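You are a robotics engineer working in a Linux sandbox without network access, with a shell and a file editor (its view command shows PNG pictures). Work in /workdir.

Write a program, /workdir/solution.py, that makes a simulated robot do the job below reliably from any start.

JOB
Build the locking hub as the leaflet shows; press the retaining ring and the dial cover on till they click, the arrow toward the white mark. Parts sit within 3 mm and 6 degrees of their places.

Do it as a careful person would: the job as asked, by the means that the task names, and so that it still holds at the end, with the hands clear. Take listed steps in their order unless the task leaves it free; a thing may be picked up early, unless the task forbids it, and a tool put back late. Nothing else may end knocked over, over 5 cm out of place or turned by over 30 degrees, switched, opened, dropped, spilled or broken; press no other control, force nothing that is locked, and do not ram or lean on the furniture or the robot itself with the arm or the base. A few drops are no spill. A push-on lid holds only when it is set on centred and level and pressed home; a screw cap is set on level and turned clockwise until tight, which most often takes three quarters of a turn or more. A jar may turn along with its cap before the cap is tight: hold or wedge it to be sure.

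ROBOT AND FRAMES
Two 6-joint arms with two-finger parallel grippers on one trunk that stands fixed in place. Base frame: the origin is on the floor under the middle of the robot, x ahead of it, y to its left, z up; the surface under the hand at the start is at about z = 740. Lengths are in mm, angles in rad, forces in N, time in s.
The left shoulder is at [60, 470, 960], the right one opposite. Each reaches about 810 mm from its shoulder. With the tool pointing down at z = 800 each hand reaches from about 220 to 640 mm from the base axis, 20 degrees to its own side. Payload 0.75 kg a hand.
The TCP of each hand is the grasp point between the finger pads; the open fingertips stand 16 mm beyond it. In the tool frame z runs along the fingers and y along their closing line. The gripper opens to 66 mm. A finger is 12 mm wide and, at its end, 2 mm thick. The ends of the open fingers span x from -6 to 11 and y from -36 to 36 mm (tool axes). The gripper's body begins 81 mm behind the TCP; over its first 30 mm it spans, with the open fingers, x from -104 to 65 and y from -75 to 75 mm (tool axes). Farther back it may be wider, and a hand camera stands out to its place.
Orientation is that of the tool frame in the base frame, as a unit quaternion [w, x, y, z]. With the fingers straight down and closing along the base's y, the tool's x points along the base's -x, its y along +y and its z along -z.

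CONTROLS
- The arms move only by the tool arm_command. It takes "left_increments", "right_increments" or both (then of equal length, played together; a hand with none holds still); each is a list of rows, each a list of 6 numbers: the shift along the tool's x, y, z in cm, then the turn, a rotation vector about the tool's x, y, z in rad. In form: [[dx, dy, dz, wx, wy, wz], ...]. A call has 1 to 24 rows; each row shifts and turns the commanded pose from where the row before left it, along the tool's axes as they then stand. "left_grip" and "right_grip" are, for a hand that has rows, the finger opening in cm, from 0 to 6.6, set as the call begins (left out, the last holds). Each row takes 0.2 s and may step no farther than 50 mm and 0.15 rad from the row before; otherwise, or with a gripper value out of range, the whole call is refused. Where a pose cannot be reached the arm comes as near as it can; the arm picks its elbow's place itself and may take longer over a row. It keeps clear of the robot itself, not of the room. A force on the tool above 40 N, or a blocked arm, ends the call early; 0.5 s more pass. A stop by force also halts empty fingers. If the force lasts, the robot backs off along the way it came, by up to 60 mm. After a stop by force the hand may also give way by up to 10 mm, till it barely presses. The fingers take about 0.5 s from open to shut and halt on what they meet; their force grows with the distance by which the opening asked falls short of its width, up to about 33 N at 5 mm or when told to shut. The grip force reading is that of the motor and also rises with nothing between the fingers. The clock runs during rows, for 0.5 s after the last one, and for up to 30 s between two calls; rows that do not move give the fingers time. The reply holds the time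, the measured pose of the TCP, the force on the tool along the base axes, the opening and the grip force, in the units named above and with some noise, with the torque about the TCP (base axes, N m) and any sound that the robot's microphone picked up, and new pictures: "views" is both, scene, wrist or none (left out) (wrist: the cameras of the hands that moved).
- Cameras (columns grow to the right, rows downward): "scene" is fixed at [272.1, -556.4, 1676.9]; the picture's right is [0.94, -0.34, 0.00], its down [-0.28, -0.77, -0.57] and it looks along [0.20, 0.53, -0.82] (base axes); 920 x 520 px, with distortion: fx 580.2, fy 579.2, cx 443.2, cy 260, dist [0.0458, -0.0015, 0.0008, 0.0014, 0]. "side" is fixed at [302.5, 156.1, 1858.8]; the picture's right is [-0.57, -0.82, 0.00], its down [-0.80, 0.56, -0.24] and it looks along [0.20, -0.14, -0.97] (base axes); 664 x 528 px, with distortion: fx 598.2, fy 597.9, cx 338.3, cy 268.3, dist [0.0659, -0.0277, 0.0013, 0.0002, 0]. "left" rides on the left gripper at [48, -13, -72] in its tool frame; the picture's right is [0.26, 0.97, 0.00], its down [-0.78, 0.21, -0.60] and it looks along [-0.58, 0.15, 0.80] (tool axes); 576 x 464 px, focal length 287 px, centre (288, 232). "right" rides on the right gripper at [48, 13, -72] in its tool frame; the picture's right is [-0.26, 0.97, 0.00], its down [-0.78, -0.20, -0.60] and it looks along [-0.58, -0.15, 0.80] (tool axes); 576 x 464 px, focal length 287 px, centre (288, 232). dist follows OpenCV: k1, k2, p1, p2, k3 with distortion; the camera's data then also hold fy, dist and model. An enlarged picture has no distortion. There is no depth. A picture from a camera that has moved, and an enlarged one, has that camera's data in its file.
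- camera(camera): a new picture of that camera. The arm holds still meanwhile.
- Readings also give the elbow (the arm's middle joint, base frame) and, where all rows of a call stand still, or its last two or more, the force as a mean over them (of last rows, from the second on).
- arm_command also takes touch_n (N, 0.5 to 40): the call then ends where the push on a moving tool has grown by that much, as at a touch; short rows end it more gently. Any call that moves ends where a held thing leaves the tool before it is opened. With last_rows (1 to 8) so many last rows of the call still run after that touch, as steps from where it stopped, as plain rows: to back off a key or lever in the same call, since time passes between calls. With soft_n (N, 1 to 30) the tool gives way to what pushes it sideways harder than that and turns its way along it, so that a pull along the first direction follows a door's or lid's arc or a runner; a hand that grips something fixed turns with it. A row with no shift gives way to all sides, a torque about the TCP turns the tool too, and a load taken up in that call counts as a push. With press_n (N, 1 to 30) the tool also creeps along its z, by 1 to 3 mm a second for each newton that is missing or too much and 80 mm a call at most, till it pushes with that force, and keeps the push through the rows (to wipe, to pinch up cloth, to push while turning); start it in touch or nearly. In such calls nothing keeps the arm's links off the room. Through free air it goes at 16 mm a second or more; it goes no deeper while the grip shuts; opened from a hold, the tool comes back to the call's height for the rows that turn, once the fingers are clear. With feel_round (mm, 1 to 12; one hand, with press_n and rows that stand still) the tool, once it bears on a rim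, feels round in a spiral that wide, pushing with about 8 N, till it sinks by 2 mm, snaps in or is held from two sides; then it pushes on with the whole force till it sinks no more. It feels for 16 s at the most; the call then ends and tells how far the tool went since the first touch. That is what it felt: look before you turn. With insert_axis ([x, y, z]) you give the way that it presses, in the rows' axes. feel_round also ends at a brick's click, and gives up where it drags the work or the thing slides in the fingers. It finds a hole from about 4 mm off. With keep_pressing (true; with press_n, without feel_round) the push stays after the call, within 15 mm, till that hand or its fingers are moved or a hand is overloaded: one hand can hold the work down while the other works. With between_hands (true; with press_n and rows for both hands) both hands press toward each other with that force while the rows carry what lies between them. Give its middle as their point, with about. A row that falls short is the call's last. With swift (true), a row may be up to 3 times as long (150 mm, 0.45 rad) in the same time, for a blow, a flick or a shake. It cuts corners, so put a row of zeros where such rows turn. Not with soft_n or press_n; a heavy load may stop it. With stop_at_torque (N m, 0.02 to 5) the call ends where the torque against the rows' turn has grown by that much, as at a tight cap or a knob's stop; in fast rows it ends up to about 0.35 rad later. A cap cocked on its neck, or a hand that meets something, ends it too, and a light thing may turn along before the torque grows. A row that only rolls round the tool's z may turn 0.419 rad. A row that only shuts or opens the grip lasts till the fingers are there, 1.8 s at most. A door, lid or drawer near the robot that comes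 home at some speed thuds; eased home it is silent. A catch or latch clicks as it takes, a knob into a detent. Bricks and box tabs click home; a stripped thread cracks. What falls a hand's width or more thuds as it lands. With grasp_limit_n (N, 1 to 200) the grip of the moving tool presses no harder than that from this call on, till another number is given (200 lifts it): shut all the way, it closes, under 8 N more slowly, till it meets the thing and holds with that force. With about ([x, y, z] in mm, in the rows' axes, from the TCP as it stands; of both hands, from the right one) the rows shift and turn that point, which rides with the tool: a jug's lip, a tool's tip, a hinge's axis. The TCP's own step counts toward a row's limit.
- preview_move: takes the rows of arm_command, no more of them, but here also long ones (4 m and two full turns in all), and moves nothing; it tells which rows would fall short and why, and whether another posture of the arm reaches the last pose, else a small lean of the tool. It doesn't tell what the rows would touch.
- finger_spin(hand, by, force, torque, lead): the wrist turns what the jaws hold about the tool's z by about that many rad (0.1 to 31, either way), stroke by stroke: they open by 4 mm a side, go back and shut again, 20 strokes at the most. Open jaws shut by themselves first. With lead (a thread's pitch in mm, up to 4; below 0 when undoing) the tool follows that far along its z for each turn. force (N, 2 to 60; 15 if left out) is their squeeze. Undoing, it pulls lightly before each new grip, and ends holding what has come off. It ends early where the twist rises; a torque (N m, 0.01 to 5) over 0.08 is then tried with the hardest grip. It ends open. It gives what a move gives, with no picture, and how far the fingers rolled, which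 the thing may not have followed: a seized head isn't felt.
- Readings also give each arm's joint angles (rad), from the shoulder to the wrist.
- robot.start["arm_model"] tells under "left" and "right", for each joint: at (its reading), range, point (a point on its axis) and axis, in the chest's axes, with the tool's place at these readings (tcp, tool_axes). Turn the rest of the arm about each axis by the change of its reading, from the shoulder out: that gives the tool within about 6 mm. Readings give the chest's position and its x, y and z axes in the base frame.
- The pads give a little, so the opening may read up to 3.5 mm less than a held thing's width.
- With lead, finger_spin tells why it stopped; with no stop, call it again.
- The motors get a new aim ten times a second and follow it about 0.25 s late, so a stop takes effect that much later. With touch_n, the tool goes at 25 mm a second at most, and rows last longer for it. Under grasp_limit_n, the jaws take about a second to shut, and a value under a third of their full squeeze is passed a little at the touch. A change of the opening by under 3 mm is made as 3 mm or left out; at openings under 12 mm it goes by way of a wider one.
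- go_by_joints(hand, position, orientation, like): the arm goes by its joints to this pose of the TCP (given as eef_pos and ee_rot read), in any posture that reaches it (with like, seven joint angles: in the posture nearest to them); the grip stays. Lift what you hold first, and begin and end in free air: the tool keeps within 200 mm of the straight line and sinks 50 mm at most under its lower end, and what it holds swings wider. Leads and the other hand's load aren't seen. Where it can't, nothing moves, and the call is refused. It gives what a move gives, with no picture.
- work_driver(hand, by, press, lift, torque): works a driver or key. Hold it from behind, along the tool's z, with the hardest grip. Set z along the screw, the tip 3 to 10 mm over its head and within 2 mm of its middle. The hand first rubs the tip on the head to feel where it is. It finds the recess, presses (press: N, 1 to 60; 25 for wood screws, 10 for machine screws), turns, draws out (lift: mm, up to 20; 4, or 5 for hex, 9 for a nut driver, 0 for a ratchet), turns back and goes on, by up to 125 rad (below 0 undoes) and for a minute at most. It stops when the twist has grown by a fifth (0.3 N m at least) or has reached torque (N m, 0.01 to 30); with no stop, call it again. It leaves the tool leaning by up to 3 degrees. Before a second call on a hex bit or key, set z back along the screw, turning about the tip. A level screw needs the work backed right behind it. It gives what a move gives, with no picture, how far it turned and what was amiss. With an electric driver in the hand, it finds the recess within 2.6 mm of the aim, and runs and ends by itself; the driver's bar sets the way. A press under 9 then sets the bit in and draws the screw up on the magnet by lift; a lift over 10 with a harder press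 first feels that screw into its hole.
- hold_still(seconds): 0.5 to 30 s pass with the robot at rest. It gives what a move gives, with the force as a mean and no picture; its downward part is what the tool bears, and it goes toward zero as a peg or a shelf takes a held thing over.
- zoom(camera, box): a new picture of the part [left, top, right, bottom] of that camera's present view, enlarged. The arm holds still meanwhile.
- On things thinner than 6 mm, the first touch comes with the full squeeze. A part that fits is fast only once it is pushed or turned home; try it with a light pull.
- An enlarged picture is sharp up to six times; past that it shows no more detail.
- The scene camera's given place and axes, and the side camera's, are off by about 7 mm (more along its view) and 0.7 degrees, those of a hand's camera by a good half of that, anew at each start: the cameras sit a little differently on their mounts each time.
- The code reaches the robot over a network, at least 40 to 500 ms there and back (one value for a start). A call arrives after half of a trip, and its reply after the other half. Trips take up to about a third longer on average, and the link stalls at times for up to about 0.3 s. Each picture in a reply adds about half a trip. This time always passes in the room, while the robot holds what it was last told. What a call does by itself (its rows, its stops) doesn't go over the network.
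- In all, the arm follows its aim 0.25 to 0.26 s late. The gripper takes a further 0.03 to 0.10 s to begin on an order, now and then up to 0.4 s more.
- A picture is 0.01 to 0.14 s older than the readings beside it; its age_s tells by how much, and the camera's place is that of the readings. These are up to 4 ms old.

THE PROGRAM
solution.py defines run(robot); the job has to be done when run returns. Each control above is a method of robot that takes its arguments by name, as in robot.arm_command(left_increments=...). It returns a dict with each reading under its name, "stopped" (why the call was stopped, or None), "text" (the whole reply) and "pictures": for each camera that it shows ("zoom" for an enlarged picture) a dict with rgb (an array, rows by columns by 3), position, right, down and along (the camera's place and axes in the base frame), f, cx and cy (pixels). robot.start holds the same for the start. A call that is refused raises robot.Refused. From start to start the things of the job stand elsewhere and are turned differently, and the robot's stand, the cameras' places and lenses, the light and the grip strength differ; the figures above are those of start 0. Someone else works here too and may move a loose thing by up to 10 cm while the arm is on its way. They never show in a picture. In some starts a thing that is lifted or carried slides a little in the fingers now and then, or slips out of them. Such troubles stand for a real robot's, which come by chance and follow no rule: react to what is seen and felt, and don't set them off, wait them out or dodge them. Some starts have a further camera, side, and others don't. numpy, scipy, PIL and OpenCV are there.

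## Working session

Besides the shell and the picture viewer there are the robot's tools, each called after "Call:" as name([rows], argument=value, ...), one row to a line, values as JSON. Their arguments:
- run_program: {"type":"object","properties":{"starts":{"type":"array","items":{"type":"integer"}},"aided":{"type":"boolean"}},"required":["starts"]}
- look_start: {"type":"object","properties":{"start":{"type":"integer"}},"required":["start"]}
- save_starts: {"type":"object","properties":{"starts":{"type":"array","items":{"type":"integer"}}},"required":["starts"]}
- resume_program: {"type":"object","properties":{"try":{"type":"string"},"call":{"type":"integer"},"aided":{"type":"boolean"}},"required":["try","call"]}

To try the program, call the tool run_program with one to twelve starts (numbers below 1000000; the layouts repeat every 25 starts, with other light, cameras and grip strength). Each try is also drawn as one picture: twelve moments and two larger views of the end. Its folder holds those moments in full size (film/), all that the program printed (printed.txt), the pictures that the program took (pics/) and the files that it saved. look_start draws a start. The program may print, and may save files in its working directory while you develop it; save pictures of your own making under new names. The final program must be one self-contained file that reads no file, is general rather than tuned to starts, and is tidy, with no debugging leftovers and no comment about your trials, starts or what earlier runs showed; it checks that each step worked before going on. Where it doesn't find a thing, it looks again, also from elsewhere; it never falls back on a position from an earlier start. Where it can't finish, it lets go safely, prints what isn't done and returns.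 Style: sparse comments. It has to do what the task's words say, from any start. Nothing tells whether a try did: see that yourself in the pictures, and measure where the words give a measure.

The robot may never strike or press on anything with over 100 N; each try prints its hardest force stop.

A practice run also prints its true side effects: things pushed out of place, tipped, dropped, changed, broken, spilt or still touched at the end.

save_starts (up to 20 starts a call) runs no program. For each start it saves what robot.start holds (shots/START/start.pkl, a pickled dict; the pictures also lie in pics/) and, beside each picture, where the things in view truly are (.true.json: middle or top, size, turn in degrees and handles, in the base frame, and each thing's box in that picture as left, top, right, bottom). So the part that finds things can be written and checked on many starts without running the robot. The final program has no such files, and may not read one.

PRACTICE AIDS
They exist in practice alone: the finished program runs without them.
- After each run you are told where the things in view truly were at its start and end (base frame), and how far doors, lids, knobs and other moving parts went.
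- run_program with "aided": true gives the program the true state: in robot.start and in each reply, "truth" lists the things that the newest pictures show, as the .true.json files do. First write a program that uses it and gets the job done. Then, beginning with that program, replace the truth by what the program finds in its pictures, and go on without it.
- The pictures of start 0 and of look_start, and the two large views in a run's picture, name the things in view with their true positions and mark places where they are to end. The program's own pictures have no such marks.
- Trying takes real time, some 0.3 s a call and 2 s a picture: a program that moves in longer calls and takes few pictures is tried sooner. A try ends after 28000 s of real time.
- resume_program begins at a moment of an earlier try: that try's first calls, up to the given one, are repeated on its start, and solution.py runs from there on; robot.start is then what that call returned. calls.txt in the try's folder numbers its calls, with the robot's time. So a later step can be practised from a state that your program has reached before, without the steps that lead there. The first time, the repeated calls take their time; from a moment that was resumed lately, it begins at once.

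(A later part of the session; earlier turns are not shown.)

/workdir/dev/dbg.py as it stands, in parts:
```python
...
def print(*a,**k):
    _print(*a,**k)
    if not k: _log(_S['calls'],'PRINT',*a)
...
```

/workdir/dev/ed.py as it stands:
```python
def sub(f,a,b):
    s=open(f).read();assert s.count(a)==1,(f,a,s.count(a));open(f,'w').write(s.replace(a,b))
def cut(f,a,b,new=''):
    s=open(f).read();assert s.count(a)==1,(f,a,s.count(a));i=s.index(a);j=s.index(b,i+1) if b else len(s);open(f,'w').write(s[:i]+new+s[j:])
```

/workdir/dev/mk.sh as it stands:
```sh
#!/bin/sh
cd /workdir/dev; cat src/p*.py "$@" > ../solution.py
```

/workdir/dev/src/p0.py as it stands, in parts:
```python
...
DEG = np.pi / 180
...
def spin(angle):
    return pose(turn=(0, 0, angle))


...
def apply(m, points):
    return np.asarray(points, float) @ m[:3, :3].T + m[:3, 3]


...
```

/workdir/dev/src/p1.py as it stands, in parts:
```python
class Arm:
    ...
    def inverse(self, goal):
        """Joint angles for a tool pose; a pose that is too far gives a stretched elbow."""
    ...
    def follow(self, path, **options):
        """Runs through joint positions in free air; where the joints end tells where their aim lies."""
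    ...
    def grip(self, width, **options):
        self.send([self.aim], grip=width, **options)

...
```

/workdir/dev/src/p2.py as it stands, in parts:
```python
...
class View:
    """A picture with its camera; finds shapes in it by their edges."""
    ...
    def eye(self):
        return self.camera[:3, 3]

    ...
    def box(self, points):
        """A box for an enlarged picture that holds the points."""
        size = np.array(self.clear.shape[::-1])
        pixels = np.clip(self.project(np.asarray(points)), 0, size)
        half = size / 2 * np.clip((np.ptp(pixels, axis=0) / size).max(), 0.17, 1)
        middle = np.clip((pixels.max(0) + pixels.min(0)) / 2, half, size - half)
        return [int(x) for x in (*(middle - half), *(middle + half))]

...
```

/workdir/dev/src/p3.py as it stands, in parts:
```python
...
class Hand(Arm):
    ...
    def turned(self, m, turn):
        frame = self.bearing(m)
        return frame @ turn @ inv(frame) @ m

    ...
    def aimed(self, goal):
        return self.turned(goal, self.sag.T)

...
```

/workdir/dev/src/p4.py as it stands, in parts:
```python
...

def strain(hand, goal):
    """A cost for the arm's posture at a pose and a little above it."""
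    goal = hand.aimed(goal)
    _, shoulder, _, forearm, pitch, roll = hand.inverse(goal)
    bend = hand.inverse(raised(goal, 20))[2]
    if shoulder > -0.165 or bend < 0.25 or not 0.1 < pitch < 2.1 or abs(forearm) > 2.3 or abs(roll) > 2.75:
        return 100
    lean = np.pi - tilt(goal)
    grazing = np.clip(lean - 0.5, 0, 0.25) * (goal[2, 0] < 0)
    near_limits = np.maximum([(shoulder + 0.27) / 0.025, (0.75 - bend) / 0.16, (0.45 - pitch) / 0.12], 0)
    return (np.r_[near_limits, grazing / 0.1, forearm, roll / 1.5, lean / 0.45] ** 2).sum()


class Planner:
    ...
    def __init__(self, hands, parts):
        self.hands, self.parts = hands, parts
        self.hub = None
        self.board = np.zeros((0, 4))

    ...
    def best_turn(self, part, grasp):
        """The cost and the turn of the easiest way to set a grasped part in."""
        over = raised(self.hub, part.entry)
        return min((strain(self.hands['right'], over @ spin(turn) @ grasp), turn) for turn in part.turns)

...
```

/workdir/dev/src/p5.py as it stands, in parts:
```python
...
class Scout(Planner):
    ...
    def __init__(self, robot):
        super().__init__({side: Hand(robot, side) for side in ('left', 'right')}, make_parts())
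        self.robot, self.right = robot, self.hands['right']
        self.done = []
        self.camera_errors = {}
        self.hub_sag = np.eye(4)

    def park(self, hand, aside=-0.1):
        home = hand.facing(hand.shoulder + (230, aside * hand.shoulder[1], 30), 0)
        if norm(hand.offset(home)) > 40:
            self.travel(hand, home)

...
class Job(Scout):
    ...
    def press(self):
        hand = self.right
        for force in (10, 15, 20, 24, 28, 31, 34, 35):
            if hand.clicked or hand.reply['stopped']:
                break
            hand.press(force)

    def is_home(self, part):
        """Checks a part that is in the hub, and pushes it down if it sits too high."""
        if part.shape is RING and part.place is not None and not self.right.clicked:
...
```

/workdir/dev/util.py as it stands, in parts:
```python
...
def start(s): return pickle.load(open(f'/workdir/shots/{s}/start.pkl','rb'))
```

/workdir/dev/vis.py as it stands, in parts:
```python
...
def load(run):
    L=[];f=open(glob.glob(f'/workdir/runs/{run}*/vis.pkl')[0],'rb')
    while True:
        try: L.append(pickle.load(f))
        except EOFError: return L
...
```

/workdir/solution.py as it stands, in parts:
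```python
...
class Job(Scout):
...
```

```bash
cd /workdir/dev; cat > e.py <<'E'
from ed import *
f='src/p4.py'
sub(f,'''def strain(hand, goal):
    """A cost for the arm's posture at a pose and a little above it."""
    goal = hand.aimed(goal)
''','''def strain(hand, goal, sag=None):
    """A cost for the arm's posture at a pose and a little above it."""
    goal = hand.aimed(goal) if sag is None else hand.turned(goal, sag.T)
''')
sub(f,"        self.hub = None\n","        self.hub, self.hub_sag = None, np.eye(4)\n")
sub(f,"over @ spin(turn) @ grasp), turn)","over @ spin(turn) @ grasp, self.hub_sag), turn)")
f='src/p5.py'
sub(f,"        self.hub_sag = np.eye(4)\n","")
sub(f,'''                break
            hand.press(force)
''','''                break
            hand.press(force)
        hand.press(8)
''')
E
python3 e.py; awk 'length>120' src/p*.py; ./mk.sh dbg.py; grep -h "truly\|drive gear" /workdir/runs/044_start14/*.txt | head -5 | cut -c1-700; ls /workdir/runs/044_start14 /workdir/runs/051_start114
```

```text
/workdir/runs/044_start14:
pics

/workdir/runs/051_start114:
picsgrep: /workdir/runs/044_start14/*.txt: No such file or directory
```

Call:
run_program(starts=[213,217,218,219,222,224,202,204,205,208,209,210], aided=true)

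```text
start 213: the program ran to its end; ended at 630 s after 437 calls; force stops 0; side effects: none; picture: runs/054_start213/film.png
truly, at the start (base frame, mm): thrust washer middle [533.0, 43.0, 762.0], turned -99.0 degrees; drive gear middle [399.0, 10.0, 753.0], turned 6.0 degrees; return spring middle [315.0, -147.0, 747.0], turned -91.0 degrees; dial spring middle [702.0, -571.0, 746.0], turned -141.0 degrees; clutch ring middle [375.0, -268.0, 746.0], turned -154.0 degrees; cam cup middle [617.0, -419.0, 753.0], turned 93.0 degrees; retaining ring middle [519.0, -46.0, 762.0], turned -99.0 degrees; dial cover middle [451.0, -512.0, 766.0], turned 45.0 degrees; parts board middle [580.0, -10.0, 750.0], turned -99.0 degrees
truly, at the end (base frame, mm): thrust washer middle [560.0, -250.0, 797.0], turned -152.0 degrees; drive gear middle [560.0, -250.0, 812.0], turned -30.0 degrees; return spring middle [560.0, -249.0, 802.0], turned -127.0 degrees; dial spring middle [560.0, -250.0, 843.0], turned -98.0 degrees; clutch ring middle [560.0, -250.0, 815.0], turned -149.0 degrees; cam cup middle [560.0, -251.0, 834.0], turned 117.0 degrees; retaining ring middle [560.0, -250.0, 828.0], turned -115.0 degrees; dial cover middle [560.0, -250.0, 848.0], turned -90.0 degrees
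Trying again: the drive gear is not where it was.
Trying again: the dial cover is not in the fingers.

start 217: the program ran to its end; ended at 643 s after 447 calls; force stops 0; side effects: none; picture: runs/054_start217/film.png
truly, at the start (base frame, mm): thrust washer middle [520.0, 224.0, 762.0], turned -127.0 degrees; drive gear middle [740.0, 210.0, 753.0], turned 14.0 degrees; return spring middle [397.0, -103.0, 747.0], turned 112.0 degrees; dial spring middle [396.0, -391.0, 746.0], turned 40.0 degrees; clutch ring middle [409.0, -287.0, 746.0], turned -37.0 degrees; cam cup middle [328.0, -476.0, 753.0], turned 172.0 degrees; retaining ring middle [466.0, 151.0, 762.0], turned -127.0 degrees; dial cover middle [577.0, -414.0, 766.0], turned 136.0 degrees; parts board middle [537.0, 155.0, 750.0], turned -127.0 degrees
truly, at the end (base frame, mm): thrust washer middle [560.0, -150.0, 797.0], turned -168.0 degrees; drive gear middle [560.0, -150.0, 812.0], turned -90.0 degrees; return spring middle [561.0, -151.0, 802.0], turned 94.0 degrees; dial spring middle [560.0, -149.0, 843.0], turned 83.0 degrees; clutch ring middle [560.0, -150.0, 815.0], turned -29.0 degrees; cam cup middle [560.0, -149.0, 834.0], turned -97.0 degrees; retaining ring middle [560.0, -150.0, 828.0], turned -157.0 degrees; dial cover middle [560.0, -150.0, 848.0], turned -90.0 degrees; parts board middle [537.0, 155.0, 750.0], turned -127.0 degrees

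start 218: the program ran to its end; ended at 722 s after 477 calls; force stops 0; side effects: none; picture: runs/054_start218/film.png
truly, at the start (base frame, mm): thrust washer middle [520.0, 216.0, 762.0], turned -94.0 degrees; drive gear middle [609.0, 247.0, 763.0], turned -140.0 degrees; return spring middle [398.0, -9.0, 747.0], turned 6.0 degrees; dial spring middle [686.0, -346.0, 746.0], turned 79.0 degrees; clutch ring middle [495.0, -472.0, 746.0], turned 93.0 degrees; cam cup middle [339.0, -375.0, 753.0], turned 83.0 degrees; retaining ring middle [515.0, 126.0, 762.0], turned -94.0 degrees; dial cover middle [617.0, -433.0, 766.0], turned 0.0 degrees; parts board middle [572.0, 168.0, 750.0], turned -94.0 degrees
truly, at the end (base frame, mm): thrust washer middle [560.0, -100.0, 797.0], turned -148.0 degrees; drive gear middle [560.0, -100.0, 812.0], turned 149.0 degrees; return spring middle [561.0, -102.0, 802.0], turned -9.0 degrees; dial spring middle [559.0, -100.0, 843.0], turned 95.0 degrees; clutch ring middle [560.0, -100.0, 815.0], turned 90.0 degrees; cam cup middle [559.0, -100.0, 834.0], turned 20.0 degrees; retaining ring middle [560.0, -100.0, 828.0], turned -159.0 degrees; dial cover middle [560.0, -100.0, 848.0], turned -91.0 degrees; parts board middle [572.0, 168.0, 750.0], turned -94.0 degrees
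Trying again: the drive gear is not in the fingers.

start 219: the program ran to its end; ended at 600 s after 430 calls; force stops 0; side effects: none; picture: runs/054_start219/film.png
truly, at the start (base frame, mm): thrust washer middle [495.0, 155.0, 762.0], turned -90.0 degrees; drive gear middle [499.0, -36.0, 759.0], turned -56.0 degrees; return spring middle [544.0, 278.0, 747.0], turned -121.0 degrees; dial spring middle [444.0, -310.0, 746.0], turned -170.0 degrees; clutch ring middle [318.0, -332.0, 746.0], turned 160.0 degrees; cam cup middle [565.0, -373.0, 753.0], turned -160.0 degrees; retaining ring middle [495.0, 65.0, 762.0], turned -90.0 degrees; dial cover middle [314.0, -478.0, 766.0], turned 20.0 degrees; parts board middle [550.0, 110.0, 750.0], turned -90.0 degrees
truly, at the end (base frame, mm): thrust washer middle [559.0, -150.0, 797.0], turned -164.0 degrees; drive gear middle [560.0, -150.0, 812.0], turned -90.0 degrees; return spring middle [560.0, -150.0, 802.0], turned 169.0 degrees; dial spring middle [559.0, -151.0, 843.0], turned -165.0 degrees; clutch ring middle [560.0, -150.0, 815.0], turned 90.0 degrees; cam cup middle [559.0, -151.0, 834.0], turned -140.0 degrees; retaining ring middle [560.0, -150.0, 828.0], turned -60.0 degrees; dial cover middle [560.0, -150.0, 848.0], turned -91.0 degrees
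Trying again: the cam cup is not where it was.

start 222: the program ran to its end; ended at 683 s after 478 calls; force stops 0; side effects: none; picture: runs/054_start222/film.png
truly, at the start (base frame, mm): thrust washer middle [549.0, 282.0, 762.0], turned -81.0 degrees; drive gear middle [336.0, 12.0, 753.0], turned -92.0 degrees; return spring middle [713.0, 281.0, 757.0], turned 64.0 degrees; dial spring middle [400.0, -115.0, 746.0], turned -136.0 degrees; clutch ring middle [543.0, -272.0, 746.0], turned -146.0 degrees; cam cup middle [549.0, -443.0, 753.0], turned -114.0 degrees; retaining ring middle [563.0, 193.0, 762.0], turned -81.0 degrees; dial cover middle [307.0, -150.0, 766.0], turned 178.0 degrees; parts board middle [610.0, 246.0, 750.0], turned -81.0 degrees
truly, at the end (base frame, mm): thrust washer middle [560.0, -49.0, 797.0], turned -117.0 degrees; drive gear middle [560.0, -50.0, 812.0], turned -90.0 degrees; return spring middle [561.0, -50.0, 802.0], turned 14.0 degrees; dial spring middle [559.0, -51.0, 843.0], turned 166.0 degrees; clutch ring middle [560.0, -49.0, 815.0], turned -150.0 degrees; cam cup middle [559.0, -51.0, 834.0], turned -102.0 degrees; retaining ring middle [560.0, -50.0, 828.0], turned -136.0 degrees; dial cover middle [560.0, -50.0, 848.0], turned -90.0 degrees; parts board middle [610.0, 247.0, 750.0], turned -81.0 degrees
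Trying again: the retaining ring is not where it was.

start 224: the program ran to its end; ended at 742 s after 536 calls; force stops 0; side effects: none; picture: runs/054_start224/film.png
truly, at the start (base frame, mm): thrust washer middle [554.0, 168.0, 762.0], turned -83.0 degrees; drive gear middle [718.0, 142.0, 763.0], turned 70.0 degrees; return spring middle [326.0, -12.0, 747.0], turned 125.0 degrees; dial spring middle [379.0, -107.0, 746.0], turned -16.0 degrees; clutch ring middle [386.0, -303.0, 746.0], turned -173.0 degrees; cam cup middle [510.0, -412.0, 753.0], turned -78.0 degrees; retaining ring middle [564.0, 78.0, 762.0], turned -83.0 degrees; dial cover middle [675.0, -473.0, 766.0], turned 15.0 degrees; parts board middle [613.0, 129.0, 750.0], turned -83.0 degrees
truly, at the end (base frame, mm): thrust washer middle [560.0, -150.0, 797.0], turned -116.0 degrees; drive gear middle [560.0, -150.0, 812.0], turned -30.0 degrees; return spring middle [560.0, -148.0, 802.0], turned 106.0 degrees; dial spring middle [559.0, -150.0, 843.0], turned -34.0 degrees; clutch ring middle [560.0, -150.0, 815.0], turned -150.0 degrees; cam cup middle [560.0, -150.0, 834.0], turned -66.0 degrees; retaining ring middle [560.0, -150.0, 828.0], turned -165.0 degrees; dial cover middle [560.0, -150.0, 848.0], turned -91.0 degrees
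Trying again: the clutch ring does not go in.

start 202: the program ran to its end; ended at 786 s after 499 calls; force stops 1, the hardest at 40 N; side effects: none; picture: runs/054_start202/film.png
truly, at the start (base frame, mm): thrust washer middle [485.0, 193.0, 762.0], turned -111.0 degrees; drive gear middle [638.0, 89.0, 759.0], turned -133.0 degrees; return spring middle [365.0, -49.0, 747.0], turned 149.0 degrees; dial spring middle [453.0, -337.0, 746.0], turned 101.0 degrees; clutch ring middle [590.0, -312.0, 746.0], turned -13.0 degrees; cam cup middle [355.0, -214.0, 753.0], turned 49.0 degrees; retaining ring middle [453.0, 109.0, 762.0], turned -111.0 degrees; dial cover middle [537.0, -441.0, 766.0], turned 73.0 degrees; parts board middle [521.0, 131.0, 750.0], turned -111.0 degrees
truly, at the end (base frame, mm): thrust washer middle [560.0, -150.0, 797.0], turned 167.0 degrees; drive gear middle [560.0, -150.0, 812.0], turned 150.0 degrees; return spring middle [559.0, -149.0, 802.0], turned 91.0 degrees; dial spring middle [560.0, -150.0, 843.0], turned 125.0 degrees; clutch ring middle [560.0, -150.0, 815.0], turned 30.0 degrees; cam cup middle [559.0, -150.0, 834.0], turned 56.0 degrees; retaining ring middle [560.0, -150.0, 828.0], turned -157.0 degrees; dial cover middle [560.0, -150.0, 848.0], turned -89.0 degrees; parts board middle [521.0, 132.0, 750.0], turned -111.0 degrees
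Trying again: the thrust washer has slipped.
Trying again: the thrust washer is not in the fingers.
Trying again: the drive gear is not in the fingers.

start 204: the program ran to its end; ended at 792 s after 519 calls; force stops 0; side effects: none; picture: runs/054_start204/film.png
truly, at the start (base frame, mm): thrust washer middle [505.0, 245.0, 762.0], turned -87.0 degrees; drive gear middle [378.0, 22.0, 753.0], turned -101.0 degrees; return spring middle [679.0, 238.0, 755.0], turned 79.0 degrees; dial spring middle [324.0, -343.0, 746.0], turned 118.0 degrees; clutch ring middle [522.0, -273.0, 746.0], turned -159.0 degrees; cam cup middle [328.0, -187.0, 753.0], turned 54.0 degrees; retaining ring middle [510.0, 155.0, 762.0], turned -87.0 degrees; dial cover middle [701.0, -312.0, 766.0], turned 91.0 degrees; parts board middle [562.0, 203.0, 750.0], turned -87.0 degrees
truly, at the end (base frame, mm): thrust washer middle [560.0, -50.0, 797.0], turned -178.0 degrees; drive gear middle [560.0, -50.0, 812.0], turned -90.0 degrees; return spring middle [560.0, -49.0, 802.0], turned -38.0 degrees; dial spring middle [559.0, -50.0, 843.0], turned -134.0 degrees; clutch ring middle [560.0, -50.0, 815.0], turned -150.0 degrees; cam cup middle [560.0, -49.0, 834.0], turned -2.0 degrees; retaining ring middle [560.0, -50.0, 828.0], turned -145.0 degrees; dial cover middle [560.0, -50.0, 848.0], turned -90.0 degrees; parts board middle [562.0, 203.0, 750.0], turned -87.0 degrees

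start 205: the program ran to its end; ended at 809 s after 562 calls; force stops 0; side effects: none; picture: runs/054_start205/film.png
truly, at the start (base frame, mm): thrust washer middle [461.0, 218.0, 762.0], turned -65.0 degrees; drive gear middle [662.0, 199.0, 761.0], turned 129.0 degrees; return spring middle [355.0, 4.0, 747.0], turned -169.0 degrees; dial spring middle [368.0, -238.0, 746.0], turned 57.0 degrees; clutch ring middle [640.0, -336.0, 746.0], turned -153.0 degrees; cam cup middle [347.0, -129.0, 753.0], turned 129.0 degrees; retaining ring middle [499.0, 136.0, 762.0], turned -65.0 degrees; dial cover middle [456.0, -375.0, 766.0], turned 138.0 degrees; parts board middle [530.0, 200.0, 750.0], turned -65.0 degrees
truly, at the end (base frame, mm): thrust washer middle [560.0, -100.0, 797.0], turned -166.0 degrees; drive gear middle [560.0, -100.0, 812.0], turned 29.0 degrees; return spring middle [558.0, -100.0, 802.0], turned 171.0 degrees; dial spring middle [558.0, -100.0, 843.0], turned 103.0 degrees; clutch ring middle [560.0, -100.0, 815.0], turned -150.0 degrees; cam cup middle [559.0, -100.0, 834.0], turned 101.0 degrees; retaining ring middle [560.0, -100.0, 828.0], turned 167.0 degrees; dial cover middle [560.0, -100.0, 848.0], turned -89.0 degrees; parts board middle [530.0, 200.0, 750.0], turned -65.0 degrees
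Trying again: the drive gear is not in the fingers.
Trying again: the drive gear has slipped.
Trying again: the drive gear is not in the fingers.
Trying again: the dial cover is not in the fingers.

start 208: the program ran to its end; ended at 961 s after 515 calls; force stops 0; side effects: none; picture: runs/054_start208/film.png
truly, at the start (base frame, mm): thrust washer middle [470.0, 151.0, 762.0], turned -88.0 degrees; drive gear middle [732.0, 190.0, 753.0], turned 78.0 degrees; return spring middle [614.0, 52.0, 757.0], turned 22.0 degrees; dial spring middle [373.0, -271.0, 746.0], turned 61.0 degrees; clutch ring middle [377.0, -158.0, 746.0], turned -165.0 degrees; cam cup middle [393.0, -466.0, 753.0], turned -128.0 degrees; retaining ring middle [472.0, 61.0, 762.0], turned -88.0 degrees; dial cover middle [591.0, -362.0, 766.0], turned 81.0 degrees; parts board middle [526.0, 107.0, 750.0], turned -88.0 degrees
truly, at the end (base frame, mm): thrust washer middle [560.0, -150.0, 797.0], turned -164.0 degrees; drive gear middle [560.0, -150.0, 812.0], turned 90.0 degrees; return spring middle [561.0, -150.0, 802.0], turned 2.0 degrees; dial spring middle [559.0, -151.0, 843.0], turned 87.0 degrees; clutch ring middle [560.0, -151.0, 815.0], turned -150.0 degrees; cam cup middle [559.0, -150.0, 834.0], turned -91.0 degrees; retaining ring middle [560.0, -150.0, 828.0], turned -164.0 degrees; dial cover middle [560.0, -150.0, 848.0], turned -89.0 degrees

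start 209: the program ran to its end; ended at 646 s after 476 calls; force stops 0; side effects: none; picture: runs/054_start209/film.png
truly, at the start (base frame, mm): thrust washer middle [438.0, 170.0, 762.0], turned -76.0 degrees; drive gear middle [579.0, -28.0, 758.0], turned 123.0 degrees; return spring middle [388.0, -114.0, 747.0], turned 100.0 degrees; dial spring middle [407.0, -199.0, 746.0], turned -136.0 degrees; clutch ring middle [548.0, -384.0, 746.0], turned 79.0 degrees; cam cup middle [410.0, -404.0, 753.0], turned -91.0 degrees; retaining ring middle [460.0, 83.0, 762.0], turned -76.0 degrees; dial cover middle [538.0, -538.0, 766.0], turned 111.0 degrees; parts board middle [502.0, 140.0, 750.0], turned -76.0 degrees
truly, at the end (base frame, mm): thrust washer middle [560.0, -150.0, 797.0], turned -133.0 degrees; drive gear middle [560.0, -150.0, 812.0], turned 30.0 degrees; return spring middle [561.0, -150.0, 802.0], turned 86.0 degrees; dial spring middle [559.0, -150.0, 843.0], turned -149.0 degrees; clutch ring middle [560.0, -150.0, 815.0], turned 90.0 degrees; cam cup middle [559.0, -150.0, 834.0], turned -89.0 degrees; retaining ring middle [560.0, -150.0, 828.0], turned -160.0 degrees; dial cover middle [560.0, -150.0, 848.0], turned -90.0 degrees; parts board middle [502.0, 140.0, 750.0], turned -76.0 degrees

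start 210: the program ran to its end; ended at 599 s after 445 calls; force stops 0; side effects: none; picture: runs/054_start210/film.png
truly, at the start (base frame, mm): thrust washer middle [445.0, 140.0, 762.0], turned -97.0 degrees; drive gear middle [689.0, 128.0, 753.0], turned -64.0 degrees; return spring middle [389.0, -208.0, 747.0], turned 129.0 degrees; dial spring middle [496.0, -294.0, 746.0], turned 77.0 degrees; clutch ring middle [563.0, -380.0, 746.0], turned 17.0 degrees; cam cup middle [342.0, -462.0, 753.0], turned -87.0 degrees; retaining ring middle [434.0, 50.0, 762.0], turned -97.0 degrees; dial cover middle [712.0, -480.0, 766.0], turned -80.0 degrees; parts board middle [494.0, 88.0, 750.0], turned -97.0 degrees
truly, at the end (base frame, mm): thrust washer middle [560.0, -150.0, 797.0], turned -177.0 degrees; drive gear middle [560.0, -150.0, 812.0], turned -90.0 degrees; return spring middle [561.0, -151.0, 802.0], turned 117.0 degrees; dial spring middle [561.0, -151.0, 843.0], turned 81.0 degrees; clutch ring middle [560.0, -150.0, 815.0], turned 30.0 degrees; cam cup middle [561.0, -151.0, 834.0], turned -114.0 degrees; retaining ring middle [560.0, -150.0, 828.0], turned -131.0 degrees; dial cover middle [560.0, -150.0, 848.0], turned -91.0 degrees
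```

```bash
cd /workdir/dev; cp -r src src_bak_b; awk '/insert clutch/,/PRINT/' /workdir/runs/054_start224/log.txt | grep -v "^      T" | cut -c1-170 | head -64
```

```text
302 insert clutch ring
   v112 CLUTCH r4 0.53 [ 559.8 -152.   864.6] d [ 0.5 -0.6 -2. ] tilt [-2.9 -0.3] yaw 21.3 0.2s
   v113 CLUTCH r10 0.89 [ 559.9 -150.5  862.5] d [ 0.6  1.  -4.1] tilt [-5.8 -1.1] yaw 19.6 0.2s
   v114 CLUTCH r10 0.89 [ 560.  -150.4  862.4] d [ 0.7  1.  -3.4] tilt [-5.8 -1.2] yaw 19.7 0.2s
   v115 CLUTCH r10 0.88 [ 560.  -150.4  862.2] d [ 0.5  0.9 -5. ] tilt [-5.2 -1.1] yaw 19.8 0.4s
   v116 CLUTCH r10 0.83 [ 559.9 -150.5  863.3] d [ 0.6  1.  -1.8] tilt [-9.1 -1.8] yaw 19.3 0.2s
   v117 CLUTCH r10 0.18 [ 567.3 -151.3  867.8] d [ 7.5 -0.1 -0.1] tilt [19.2 10. ] yaw 14.8 0.3s
   v118 STUDDED_HUB r12 0.79 [ 563.1 -149.   825.3] d [ 1.4  2.  -0.1] tilt [-0.2  0.4] yaw 176.0 0.2s
  305 watch (1) [ 2.9  1.9 37.1] tilt [5.5 1.9] yaw -156.3
305 PRINT Trying again: the clutch ring does not go in.
337 insert clutch ring
   v125 CLUTCH r4 0.86 [ 562.2 -149.9  867.2] d [ 0.   0.3 -0.3] tilt [0.  0.9] yaw 26.1 0.1s
   v126 STUDDED_HUB r12 0.83 [ 562.6 -148.   826.1] d [-0.3  0.7  0.6] tilt [ 0.2 -0.5] yaw 176.1 0.2s
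  339 watch (1) [ 0.5  1.6 41.2] tilt [ 0.2 -1.4] yaw -150.1
  343 descend True 2.8,-0.1,10 1.4,-1.0,4 0.6,-0.7,2 0.1,-1.2,1
   v127 CLUTCH r4 0.89 [ 562.9 -149.4  846.1] d [0.2 0.1 0.3] tilt [ 0.4 -0.6] yaw 26.2 0.1s
   v128 STUDDED_HUB r12 0.81 [ 562.5 -148.6  825.9] d [-0.3 -0.1  0.1] tilt [0.1 0. ] yaw 176.2 0.2s
  344 watch (1) [-0.4  0.8 20.3] tilt [-0.3  0.6] yaw -150.0
  349 descend True 0.4,-1.0,11 0.6,-0.6,10 0.3,-0.9,5 0.0,0.2,5 -0.8,-0.3,1 -0.2,0.0,-0
   v129 CLUTCH r4 0.88 [ 562.  -148.8  835. ] d [-0.3 -0.4  0.2] tilt [ 0.6 -0.6] yaw 25.9 0.1s
   v130 STUDDED_HUB r12 0.78 [ 562.4 -148.9  826. ] d [-0.2 -0.3  0.2] tilt [-0.1 -0. ] yaw 176.2 0.2s
  350 watch (1) [ 0.3 -0.1  9. ] tilt [-0.7  0.6] yaw -150.3
  351 grip (1) 21 -> 20.8
  354 grip (1) 66 -> 66.0
   v131 STUDDED_HUB r12 0.84 [ 561.9 -151.   825.6] d [-0.4 -2.1 -0.5] tilt [-0.   0.2] yaw 176.1 0.4s
   v132 CLUTCH r8 0.79 [ 562.1 -150.5  817.3] d [ 0.3  0.3 -1.8] tilt [ 2.4 -3.1] yaw -152.9 0.2s
  355 see_seat (3) [-0.4 -0.2 -1.8] tilt [-0.8  3.9] yaw 1.0
355 push clutch ring
  356 grip (1) 58 -> 58.0
   v133 STUDDED_HUB r12 0.85 [ 560.9 -149.4  825.5] d [-1.   1.4 -0.1] tilt [-0.1 -0.3] yaw 176.2 0.2s
  368 descend False -1.0,-0.3,28 -0.5,-0.0,24 -1.2,0.1,22 -0.8,-0.0,15 -0.1,0.6,14 0.8,1.0,13 0.5,0.5,12 0.3,-0.3,10 0.3,-0.4,7 0.9,0.3,6 1.2,0.4,6(F10)
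  371 grip (1) 66 -> 66.0
   v134 STUDDED_HUB r12 0.84 [ 561.5 -151.3  825.2] d [ 0.7 -1.6 -0.3] tilt [0.1 0.3] yaw 176.1 0.3s
   v135 CLUTCH r8 0.74 [ 562.3 -150.5  817.8] d [ 0.6  0.4 -0.9] tilt [-0.3 -0.9] yaw -153.9 0.1s
  372 see_seat (3) [-0.7 -0.1 -0.9] tilt [0.6 0.7] yaw -0.1
372 fit cam cup
  372 plan (0) right lean 14 q [ 0.11 -0.85  1.67  0.06  0.51 -0.2 ] spot None
   v136 CUP r50 0.80 [ 510.6 -413.2  754.9] d [-0.5  0.1 -2.3] tilt [-0.2  0.4] yaw 0.0 0.1s
  374 plan (0) right lean 14 q [ 0.12 -0.85  1.67  0.04  0.5  -0.18] spot None
  376 grip (1) 42 -> 42.0
   v137 CUP r45 0.79 [ 510.3 -409.9  754.9] d [0.1 2.6 0.1] tilt [ 0.4 -1.1] yaw 0.0 0.1s
377 pick right cam cup 
  379 descend True -1.6,0.3,6 -2.7,-0.2,1
   v138 CUP r7 0.81 [ 510.3 -411.2  754.6] d [-0.4 -0.3 -0.2] tilt [0.  0.1] yaw 0.0 0.2s
  387 descend True -2.3,0.0,16 1.1,0.9,14 0.2,0.6,12 -0.9,-0.2,9 -0.8,-0.8,6 0.5,-0.2,3 0.6,-0.3,1 0.7,-0.2,0(F5)
   v139 CUP r4 0.79 [ 510.2 -410.8  754.8] d [-0.1  0.3  0.1] tilt [-0.1 -0.1] yaw 0.0 0.1s
  389 grip (1) 0 -> 22.3
   v140 CUP r4 0.72 [ 509.3 -410.5  785.5] d [ 0.6 -0.6  0.3] tilt [0.9 0.9] yaw -0.2 0.0s
391 insert cam cup
   v141 CUP r4 0.63 [ 562.4 -154.7  869.4] d [-0.1 -0.2 -0.3] tilt [-0.4 -0.7] yaw 11.2 0.2s
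   v142 STUDDED_HUB r12 0.80 [ 561.2 -149.1  825.5] d [-0.4  1.9  0.2] tilt [ 0.1 -0.2] yaw 176.2 0.3s
  393 watch (1) [-1.5  5.4 43.9] tilt [0.4 0.5] yaw -165.0
  398 descend True 1.0,1.9,9 1.0,1.1,7 2.1,2.2,7 1.0,0.2,3 0.3,0.3,1
   v143 CUP r4 0.67 [ 561.4 -149.3  850.2] d [-0.2 -0.1  0.2] tilt [0.  0.5] yaw 11.2 0.2s
   v144 STUDDED_HUB r12 0.84 [ 560.8 -149.5  825.7] d [-0.5 -0.1  0.2] tilt [-0.1 -0. ] yaw 176.2 0.3s
  399 watch (1) [-0.6 -0.2 24.5] tilt [-0.  -0.5] yaw -165.0
  405 descend True 0.6,0.4,14 0.5,0.2,12 -1.1,-0.8,7 -1.5,-1.4,4 0.2,1.2,5 1.3,0.6,3 0.5,0.2,-1
   v145 CUP r4 0.67 [ 561.4 -149.6  835. ] d [ 0.1 -0.  -0.2] tilt [0.  0.7] yaw 11.0 0.2s
   v146 STUDDED_HUB r12 0.84 [ 560.9 -149.7  825.7] d [ 0.1 -0.1 -0. ] tilt [ 0. -0.] yaw 176.3 0.2s
  406 watch (1) [-0.5 -0.1  9.3] tilt [ 0.1 -0.7] yaw -165.3
  407 grip (1) 28 -> 28.2
  410 grip (1) 66 -> 66.0
   v147 STUDDED_HUB r12 0.84 [ 561.5 -151.4  825.2] d [ 0.6 -1.7 -0.5] tilt [-0.   0.3] yaw 176.1 0.3s
   v148 CUP r8 0.78 [ 561.8 -151.1  834.5] d [ 0.3 -0.1  0.2] tilt [ 0.3 -0.1] yaw 176.1 0.1s
```

```bash
cd /workdir/dev; for s in 202 205 213 218; do echo == $s; grep -B7 -A3 "PRINT\|stopped in" /workdir/runs/054_start$s/log.txt | grep -v "^--" | cut -c1-190 | head -48; done
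```

```text
== 202
      T thrust washer [486.0, 193.0, 762.0] -109.0 0
   v26 WASHER r4 0.16 [483.1 193.1 794.2] d [-4.  -1.   0.2] tilt [-5.5  1.4] yaw -16.7 0.2s
   v27 WASHER r10 0.25 [481.2 200.9 789. ] d [-6.   6.8 -5. ] tilt [-0.1  0.2] yaw -16.7 0.2s
   v28 WASHER r10 0.25 [479.  200.  791.8] d [-8.2  5.9 -1.5] tilt [-1. -3.] yaw -16.9 0.1s
   v29 WASHER r10 0.25 [481.6 200.7 789.8] d [-5.6  6.6 -4.8] tilt [4.1 0.2] yaw -17.0 0.3s
   v30 WASHER r10 0.28 [475.7 200.4 790.7] d [-11.7   6.4  -2.1] tilt [-34.9   4.6] yaw -18.4 0.2s
   v31 WASHER r10 0.25 [480.6 190.3 787.5] d [-6.8 -3.7 -7.7] tilt [15.7  4.1] yaw -18.4 0.2s
45 PRINT Trying again: the thrust washer has slipped.
45 recover
  46 !! stopped in row 1 (left hand): the held thing left the tool; the commanded pose is now the measured one
  47 grip (1) 58 -> 57.6
47 PRINT Trying again: the thrust washer is not in the fingers.
47 recover
48 find thrust washer
48 survey  
133 pick left drive gear 
  136 descend True -0.0,1.6,5 0.4,0.4,2 0.4,0.5,-0
   v55 GEAR r7 0.66 [641.   86.4 769. ] d [0.  0.5 0.1] tilt [15.9 -3.9] yaw -11.8 0.2s
  144 descend True 0.4,0.0,18 0.2,0.1,14 -0.1,0.2,10 -0.3,0.4,7 -0.2,0.4,5 -0.0,0.1,2 0.4,-0.5,1 0.3,-0.6,0
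  145 grip (1) 0 -> 50.4
      T drive gear [638.0, 90.0, 785.0] -133.0 16
146 put_down left 
  147 !! stopped in row 24 (left hand): the held thing left the tool; the commanded pose is now the measured one
  148 grip (1) 55 -> 55.5
148 PRINT Trying again: the drive gear is not in the fingers.
148 recover
149 find drive gear
149 survey  
  277 descend False -2.5,-1.6,28 -2.3,-1.5,21 1.4,0.1,19 2.2,-0.0,17 0.1,-0.7,13 0.0,-0.7,9 0.0,-0.3,7 0.1,-0.2,6 1.2,0.5,6(F8) 1.6,0.6,6(F15)
      T retaining ring [560.0, -150.0, 829.0] -159.0 1
      T retaining ring [560.0, -150.0, 829.0] -158.0 1
  278 press (1) 10 F [-4.92 -2.88  2.43] at [ 567.5 -150.4  850.9] None
      T retaining ring [560.0, -150.0, 828.0] -157.0 2
  279 press (1) 15 F [-5.04 -3.19 17.94] at [ 567.5 -150.3  849.6] None
  280 !! heard: snap
  280 !! stopped in row 3 (right hand): the force on the tool passed its limit at 40 N (the readings are from after the stop); the commanded pose is now the measured one
      T retaining ring [560.0, -150.0, 828.0] -157.0 0
  280 press (1) 20 F [-4.3  -0.1  34.88] at [ 567.2 -150.2  849.1] stopped in row 3 (right hand): the force on the tool passed its limit at 40 N (the readings are from after the stop); the c
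  281 press (1) 8 F [ 0.71  0.17 -3.15] at [ 580.5 -138.5  915.9] None
  284 grip (1) 66 -> 65.7
   v95 STUDDED_HUB r12 0.82 [ 563.  -154.6  828.6] d [ 1.2 -1.7  0. ] tilt [0.1 0.1] yaw 174.4 0.7s
== 205
  101 descend True 1.5,-0.0,19 1.6,-1.4,20 -0.1,-0.9,13 0.3,0.9,10 0.8,-0.3,8 -0.9,0.1,4 -0.7,0.1,4 -1.9,0.4,-2
   v44 GEAR r4 0.68 [664.6 194.3 774.4] d [ 0.1 -0.6  0.2] tilt [18.5  7.2] yaw 8.2 0.2s
      T drive gear [663.0, 199.0, 760.0] 129.0 20
  103 grip (1) 0 -> 50.4
      T drive gear [663.0, 198.0, 789.0] 129.0 20
   v45 GEAR r4 0.67 [666.2 193.9 802.8] d [-1.   1.3 -0.3] tilt [18.1  7.1] yaw 8.4 0.2s
105 put_down left 
  106 !! stopped in row 17 (left hand): the held thing left the tool; the commanded pose is now the measured one
      T drive gear [566.0, 170.0, 763.0] 72.0 0
  107 grip (1) 55 -> 54.4
107 PRINT Trying again: the drive gear is not in the fingers.
107 recover
108 find drive gear
108 survey  
      T drive gear [429.0, 79.0, 753.0] 74.0 0
   v58 GEAR r4 0.00 [421.9  72.  794.7] d [0. 0. 0.] tilt [0.1 1. ] yaw 16.4 0.2s
   v59 GEAR r10 0.25 [417.6  65.9 790.5] d [-4.3 -6.1 -4.2] tilt [-5.   8.4] yaw 14.4 0.2s
   v60 GEAR r10 0.24 [419.3  68.3 789.6] d [-2.4 -3.2 -3.9] tilt [-19.6  -3.1] yaw 9.8 0.2s
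   v61 GEAR r10 0.16 [421.9  81.4 796.2] d [-0.5  8.7  0.4] tilt [ 2.3 12.6] yaw 17.7 0.2s
   v62 GEAR r10 0.15 [418.4  66.  790.9] d [-3.1 -5.2 -1.3] tilt [-17.2 -22.6] yaw 22.1 0.1s
   v63 GEAR r10 0.20 [413.3  74.2 796.7] d [-9.5  0.6  0.1] tilt [15.4 18.5] yaw 7.4 0.2s
171 PRINT Trying again: the drive gear has slipped.
171 recover
  172 !! stopped in row 1 (right hand): the held thing left the tool; the commanded pose is now the measured one
  173 grip (1) 55 -> 54.8
173 PRINT Trying again: the drive gear is not in the fingers.
173 recover
174 find drive gear
174 survey  
486 pick right dial cover 
  488 descend True -2.2,-1.1,6 -3.2,-2.1,0
   v170 COVER r7 0.73 [ 456.  -373.   770.5] d [-0.5  0.2 -0.2] tilt [0. 0.] yaw 48.0 0.1s
  499 descend True -2.7,-2.3,18 0.1,-2.0,14 1.2,-1.1,13 0.5,-0.3,13 0.9,0.5,12 -0.2,0.1,8 -0.4,0.1,6 -0.5,0.1,3 0.7,0.8,2 0.7,0.6,0 -0.1,0.1,-1
   v171 COVER r4 0.66 [ 455.6 -372.8  770.3] d [-0.3  0.2 -0.2] tilt [0. 0.] yaw 48.0 0.2s
      T dial cover [455.0, -375.0, 766.0] 138.0 0
  501 grip (1) 0 -> 13.6
  502 !! stopped in row 4 (right hand): the held thing left the tool; the commanded pose is now the measured one
      T dial cover [451.0, -378.0, 766.0] 138.0 0
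  503 grip (1) 17 -> 16.8
503 PRINT Trying again: the dial cover is not in the fingers.
503 recover
504 find dial cover
504 survey  
== 213
80 fit drive gear
  80 plan (0) right lean 8 q [ 0.96 -0.4   0.78 -0.03  1.02  0.13] spot None
   v37 GEAR r50 0.84 [398.8  13.1 764.3] d [-4.4  0.5  0.3] tilt [0.5 0.3] yaw 3.2 0.7s
  82 plan (0) right lean 8 q [ 0.97 -0.4   0.78 -0.03  1.02  0.14] spot None
      T drive gear [415.0, 75.0, 753.0] 2.0 0
  84 grip (1) 66 -> 65.9
   v38 GEAR r45 0.00 [399.5  13.7 764.6] d [0. 0. 0.] tilt [0. 0.] yaw 3.2 2.1s
85 PRINT Trying again: the drive gear is not where it was.
85 recover
86 find drive gear
86 survey  
  370 descend True -1.0,1.7,18 -0.6,0.4,16 -1.2,0.3,12 -1.4,0.4,11 1.2,0.4,11 0.9,0.4,11 0.5,0.2,10 0.5,0.3,6 -0.4,-1.0,3 -0.3,-0.3,0
   v136 COVER r4 0.75 [ 451.6 -511.3  773. ] d [0.2 0.3 0.3] tilt [-0.2 -0. ] yaw -47.9 0.1s
      T dial cover [452.0, -512.0, 766.0] 45.0 0
  372 grip (1) 0 -> 13.7
      T dial cover [447.0, -511.0, 792.0] 45.0 1
   v137 COVER r4 0.76 [ 447.2 -511.   798.8] d [-0.7 -0.7  0.2] tilt [ 0.7 -0.1] yaw -48.1 0.2s
374 insert dial cover
  375 !! stopped in row 4 (right hand): the held thing left the tool; the commanded pose is now the measured one
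      T dial cover [442.0, -516.0, 766.0] 44.0 0
  376 grip (1) 17 -> 17.0
376 PRINT Trying again: the dial cover is not in the fingers.
376 recover
377 find dial cover
377 survey  
== 218
90 pick left drive gear 
  94 descend True 0.1,-0.1,9 -0.6,-0.2,5 -0.5,-0.2,2 -0.8,-0.0,-1
   v39 GEAR r7 0.81 [609.2 248.9 774.2] d [-0.2 -0.3  0.4] tilt [-0.2 -0.3] yaw -20.2 0.1s
  100 descend True -0.5,0.4,17 -0.5,0.7,13 -0.2,-0.2,8 -0.1,-0.4,7 0.7,-0.6,5 -0.1,-0.3,0
   v40 GEAR r4 0.82 [609.1 248.8 774. ] d [-0.   0.  -0.2] tilt [-0.  0.] yaw -20.3 0.3s
      T drive gear [608.0, 247.0, 763.0] -140.0 0
  102 grip (1) 0 -> 50.7
  103 !! stopped in row 4 (left hand): the held thing left the tool; the commanded pose is now the measured one
      T drive gear [608.0, 248.0, 763.0] -140.0 0
  104 grip (1) 55 -> 55.4
104 PRINT Trying again: the drive gear is not in the fingers.
104 recover
105 find drive gear
105 survey  
```

```bash
cd /workdir; ls runs/044_start14/pics runs/051_start114/pics; ls shots | tr '\n' ' '; python3 - <<'E'
import json,glob
for f in glob.glob('/workdir/shots/14/pics/*scene*.true.json')+glob.glob('/workdir/shots/14/*scene*.true.json'):
    d=json.load(open(f)); 
    for t in (d['things'] if isinstance(d,dict) else d): print({k:v for k,v in t.items() if k!='box'})
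E
```

```text
runs/044_start14/pics:
000_left.json
000_left.png
000_right.json
000_right.png
000_scene.json
000_scene.png
000_side.json
000_side.png

runs/051_start114/pics:
000_left.json
000_left.png
000_right.json
000_right.png
000_scene.json
000_scene.png
000_side.json
000_side.png
0 1 10 11 12 13 14 15 16 17 18 19 2 3 4 5 6 7 8 9 {'name': 'thrust washer', 'centre': [445.0, 179.0, 762.0], 'size': [54.0, 54.0, 4.0], 'yaw': -92.0, 'tilt': 0, 'foot_top_z': [760.0, 764.0]}
{'name': 'drive gear', 'centre': [680.0, -102.0, 758.0], 'size': [51.0, 51.0, 26.0], 'yaw': 169.0, 'tilt': 13, 'foot_top_z': [739.0, 777.0]}
{'name': 'return spring', 'centre': [536.0, 187.0, 757.0], 'size': [63.0, 63.0, 14.0], 'yaw': 99.0, 'tilt': 0, 'foot_top_z': [750.0, 764.0]}
{'name': 'dial spring', 'centre': [688.0, -288.0, 746.0], 'size': [30.0, 30.0, 12.0], 'yaw': -147.0, 'tilt': 0, 'foot_top_z': [740.0, 752.0]}
{'name': 'clutch ring', 'centre': [512.0, -378.0, 746.0], 'size': [85.0, 79.0, 12.0], 'yaw': 142.0, 'tilt': 0, 'foot_top_z': [740.0, 752.0]}
{'name': 'cam cup', 'centre': [255.0, -245.0, 753.0], 'size': [62.0, 62.0, 26.0], 'yaw': -22.0, 'tilt': 0, 'foot_top_z': [740.0, 766.0]}
{'name': 'retaining ring', 'centre': [441.0, 89.0, 762.0], 'size': [40.0, 40.0, 5.0], 'yaw': -92.0, 'tilt': 0, 'foot_top_z': [760.0, 765.0]}
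{'name': 'dial cover', 'centre': [698.0, -522.0, 766.0], 'size': [100.0, 100.0, 52.0], 'yaw': 170.0, 'tilt': 0, 'foot_top_z': [740.0, 792.0]}
{'name': 'parts board', 'centre': [498.0, 132.0, 750.0], 'size': [190.0, 220.0, 20.0], 'yaw': -92.0, 'tilt': 0, 'foot_top_z': [740.0, 760.0]}
```

View /workdir/runs/051_start114/pics/000_scene.png

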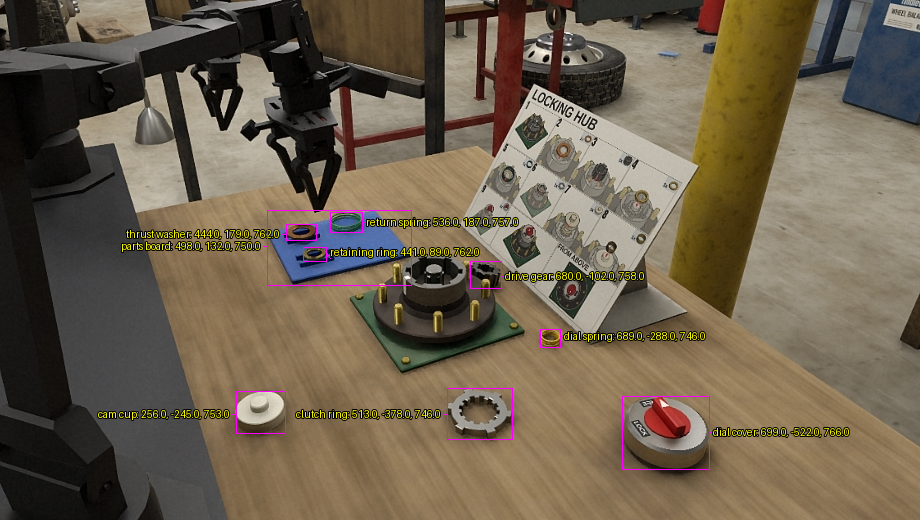

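View /workdir/runs/051_start114/pics/000_side.png

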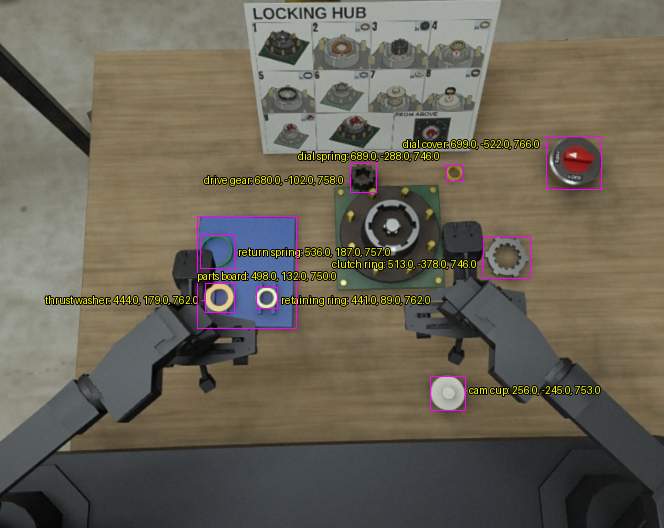

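```bash
cd /workdir/dev; cat > shape.py <<'E'
def _build(s):
    h=s.right;r=s.robot
    s.park(s.hands['left'],0.35);s.park(h)
    eye=np.array(r.start['pictures']['scene']['position'])
    at=np.array([520,-330,1010.]);v=eye-at;v/=norm(v)
    z=np.array([1,0.3,0.]);z-=v*(z@v);z/=norm(z)
    for n,a in enumerate((0,90,180,-90,45)):
        m=np.eye(4);m[:3,3]=at;m[:3,2]=z;m[:3,0]=-v;m[:3,1]=np.cross(z,-v);m=m@spin((a if a!=180 else 155)*DEG)
        q=h.inverse(m);print(q)
        h.follow([h.q+(q-h.q)*t for t in np.linspace(0,1,30)[1:]]);h.grip(66 if n<4 else 30)
        pts=apply(h.tool,[(x,y,zz) for x in(-110,110) for y in(-90,90) for zz in(20,-170)])
        p=r.zoom(camera='scene',box=View(r.start['pictures']['scene']).box(pts))['pictures']['zoom']
        pickle.dump((p,h.tool),open('g%d.pkl'%n,'wb'))
Job.build=_build
E
echo '{"exec":"shape.py"}' > cfg.json; ./mk.sh dbg.py; python3 - <<'E'
import pickle
s=pickle.load(open('/workdir/shots/14/start.pkl','rb'));print(s['arm_model']['right']['range'])
E
```

```text
[[-3.05433, 3.05433], [-1.81514, 1.22173], [0.0, 0.0], [0.03491, 3.10669], [-3.05433, 3.05433], [-1.8326, 2.19911], [-3.05433, 3.05433]]
```

Call:
run_program(starts=[14], aided=true)

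```text
start 14: the program ran to its end; ended at 90 s after 30 calls; force stops 0; side effects: none; picture: runs/055_start14/film.png
truly, at the start (base frame, mm): thrust washer middle [445.0, 179.0, 762.0], turned -92.0 degrees; drive gear middle [680.0, -102.0, 758.0], turned 169.0 degrees; return spring middle [536.0, 187.0, 757.0], turned 99.0 degrees; dial spring middle [688.0, -288.0, 746.0], turned -147.0 degrees; clutch ring middle [512.0, -378.0, 746.0], turned 142.0 degrees; cam cup middle [255.0, -245.0, 753.0], turned -22.0 degrees; retaining ring middle [441.0, 89.0, 762.0], turned -92.0 degrees; dial cover middle [698.0, -522.0, 766.0], turned 170.0 degrees; parts board middle [498.0, 132.0, 750.0], turned -92.0 degrees
truly, at the end (base frame, mm): thrust washer middle [445.0, 179.0, 762.0], turned -92.0 degrees; drive gear middle [680.0, -102.0, 758.0], turned 169.0 degrees; return spring middle [536.0, 187.0, 757.0], turned 99.0 degrees; dial spring middle [688.0, -288.0, 746.0], turned -147.0 degrees; clutch ring middle [512.0, -378.0, 746.0], turned 142.0 degrees; cam cup middle [255.0, -245.0, 753.0], turned -22.0 degrees; retaining ring middle [441.0, 89.0, 762.0], turned -92.0 degrees; dial cover middle [698.0, -522.0, 766.0], turned 170.0 degrees; parts board middle [498.0, 132.0, 750.0], turned -92.0 degrees
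[ 0.25 -1.2   2.16  3.02  1.02  2.33]
[ 0.25 -1.2   2.16  3.02  1.02 -2.38]
[ 0.25 -1.2   2.16  3.02  1.02 -1.25]
[ 0.25 -1.2   2.16  3.02  1.02  0.76]
[ 0.25 -1.2   2.16  3.02  1.02  3.12]
```

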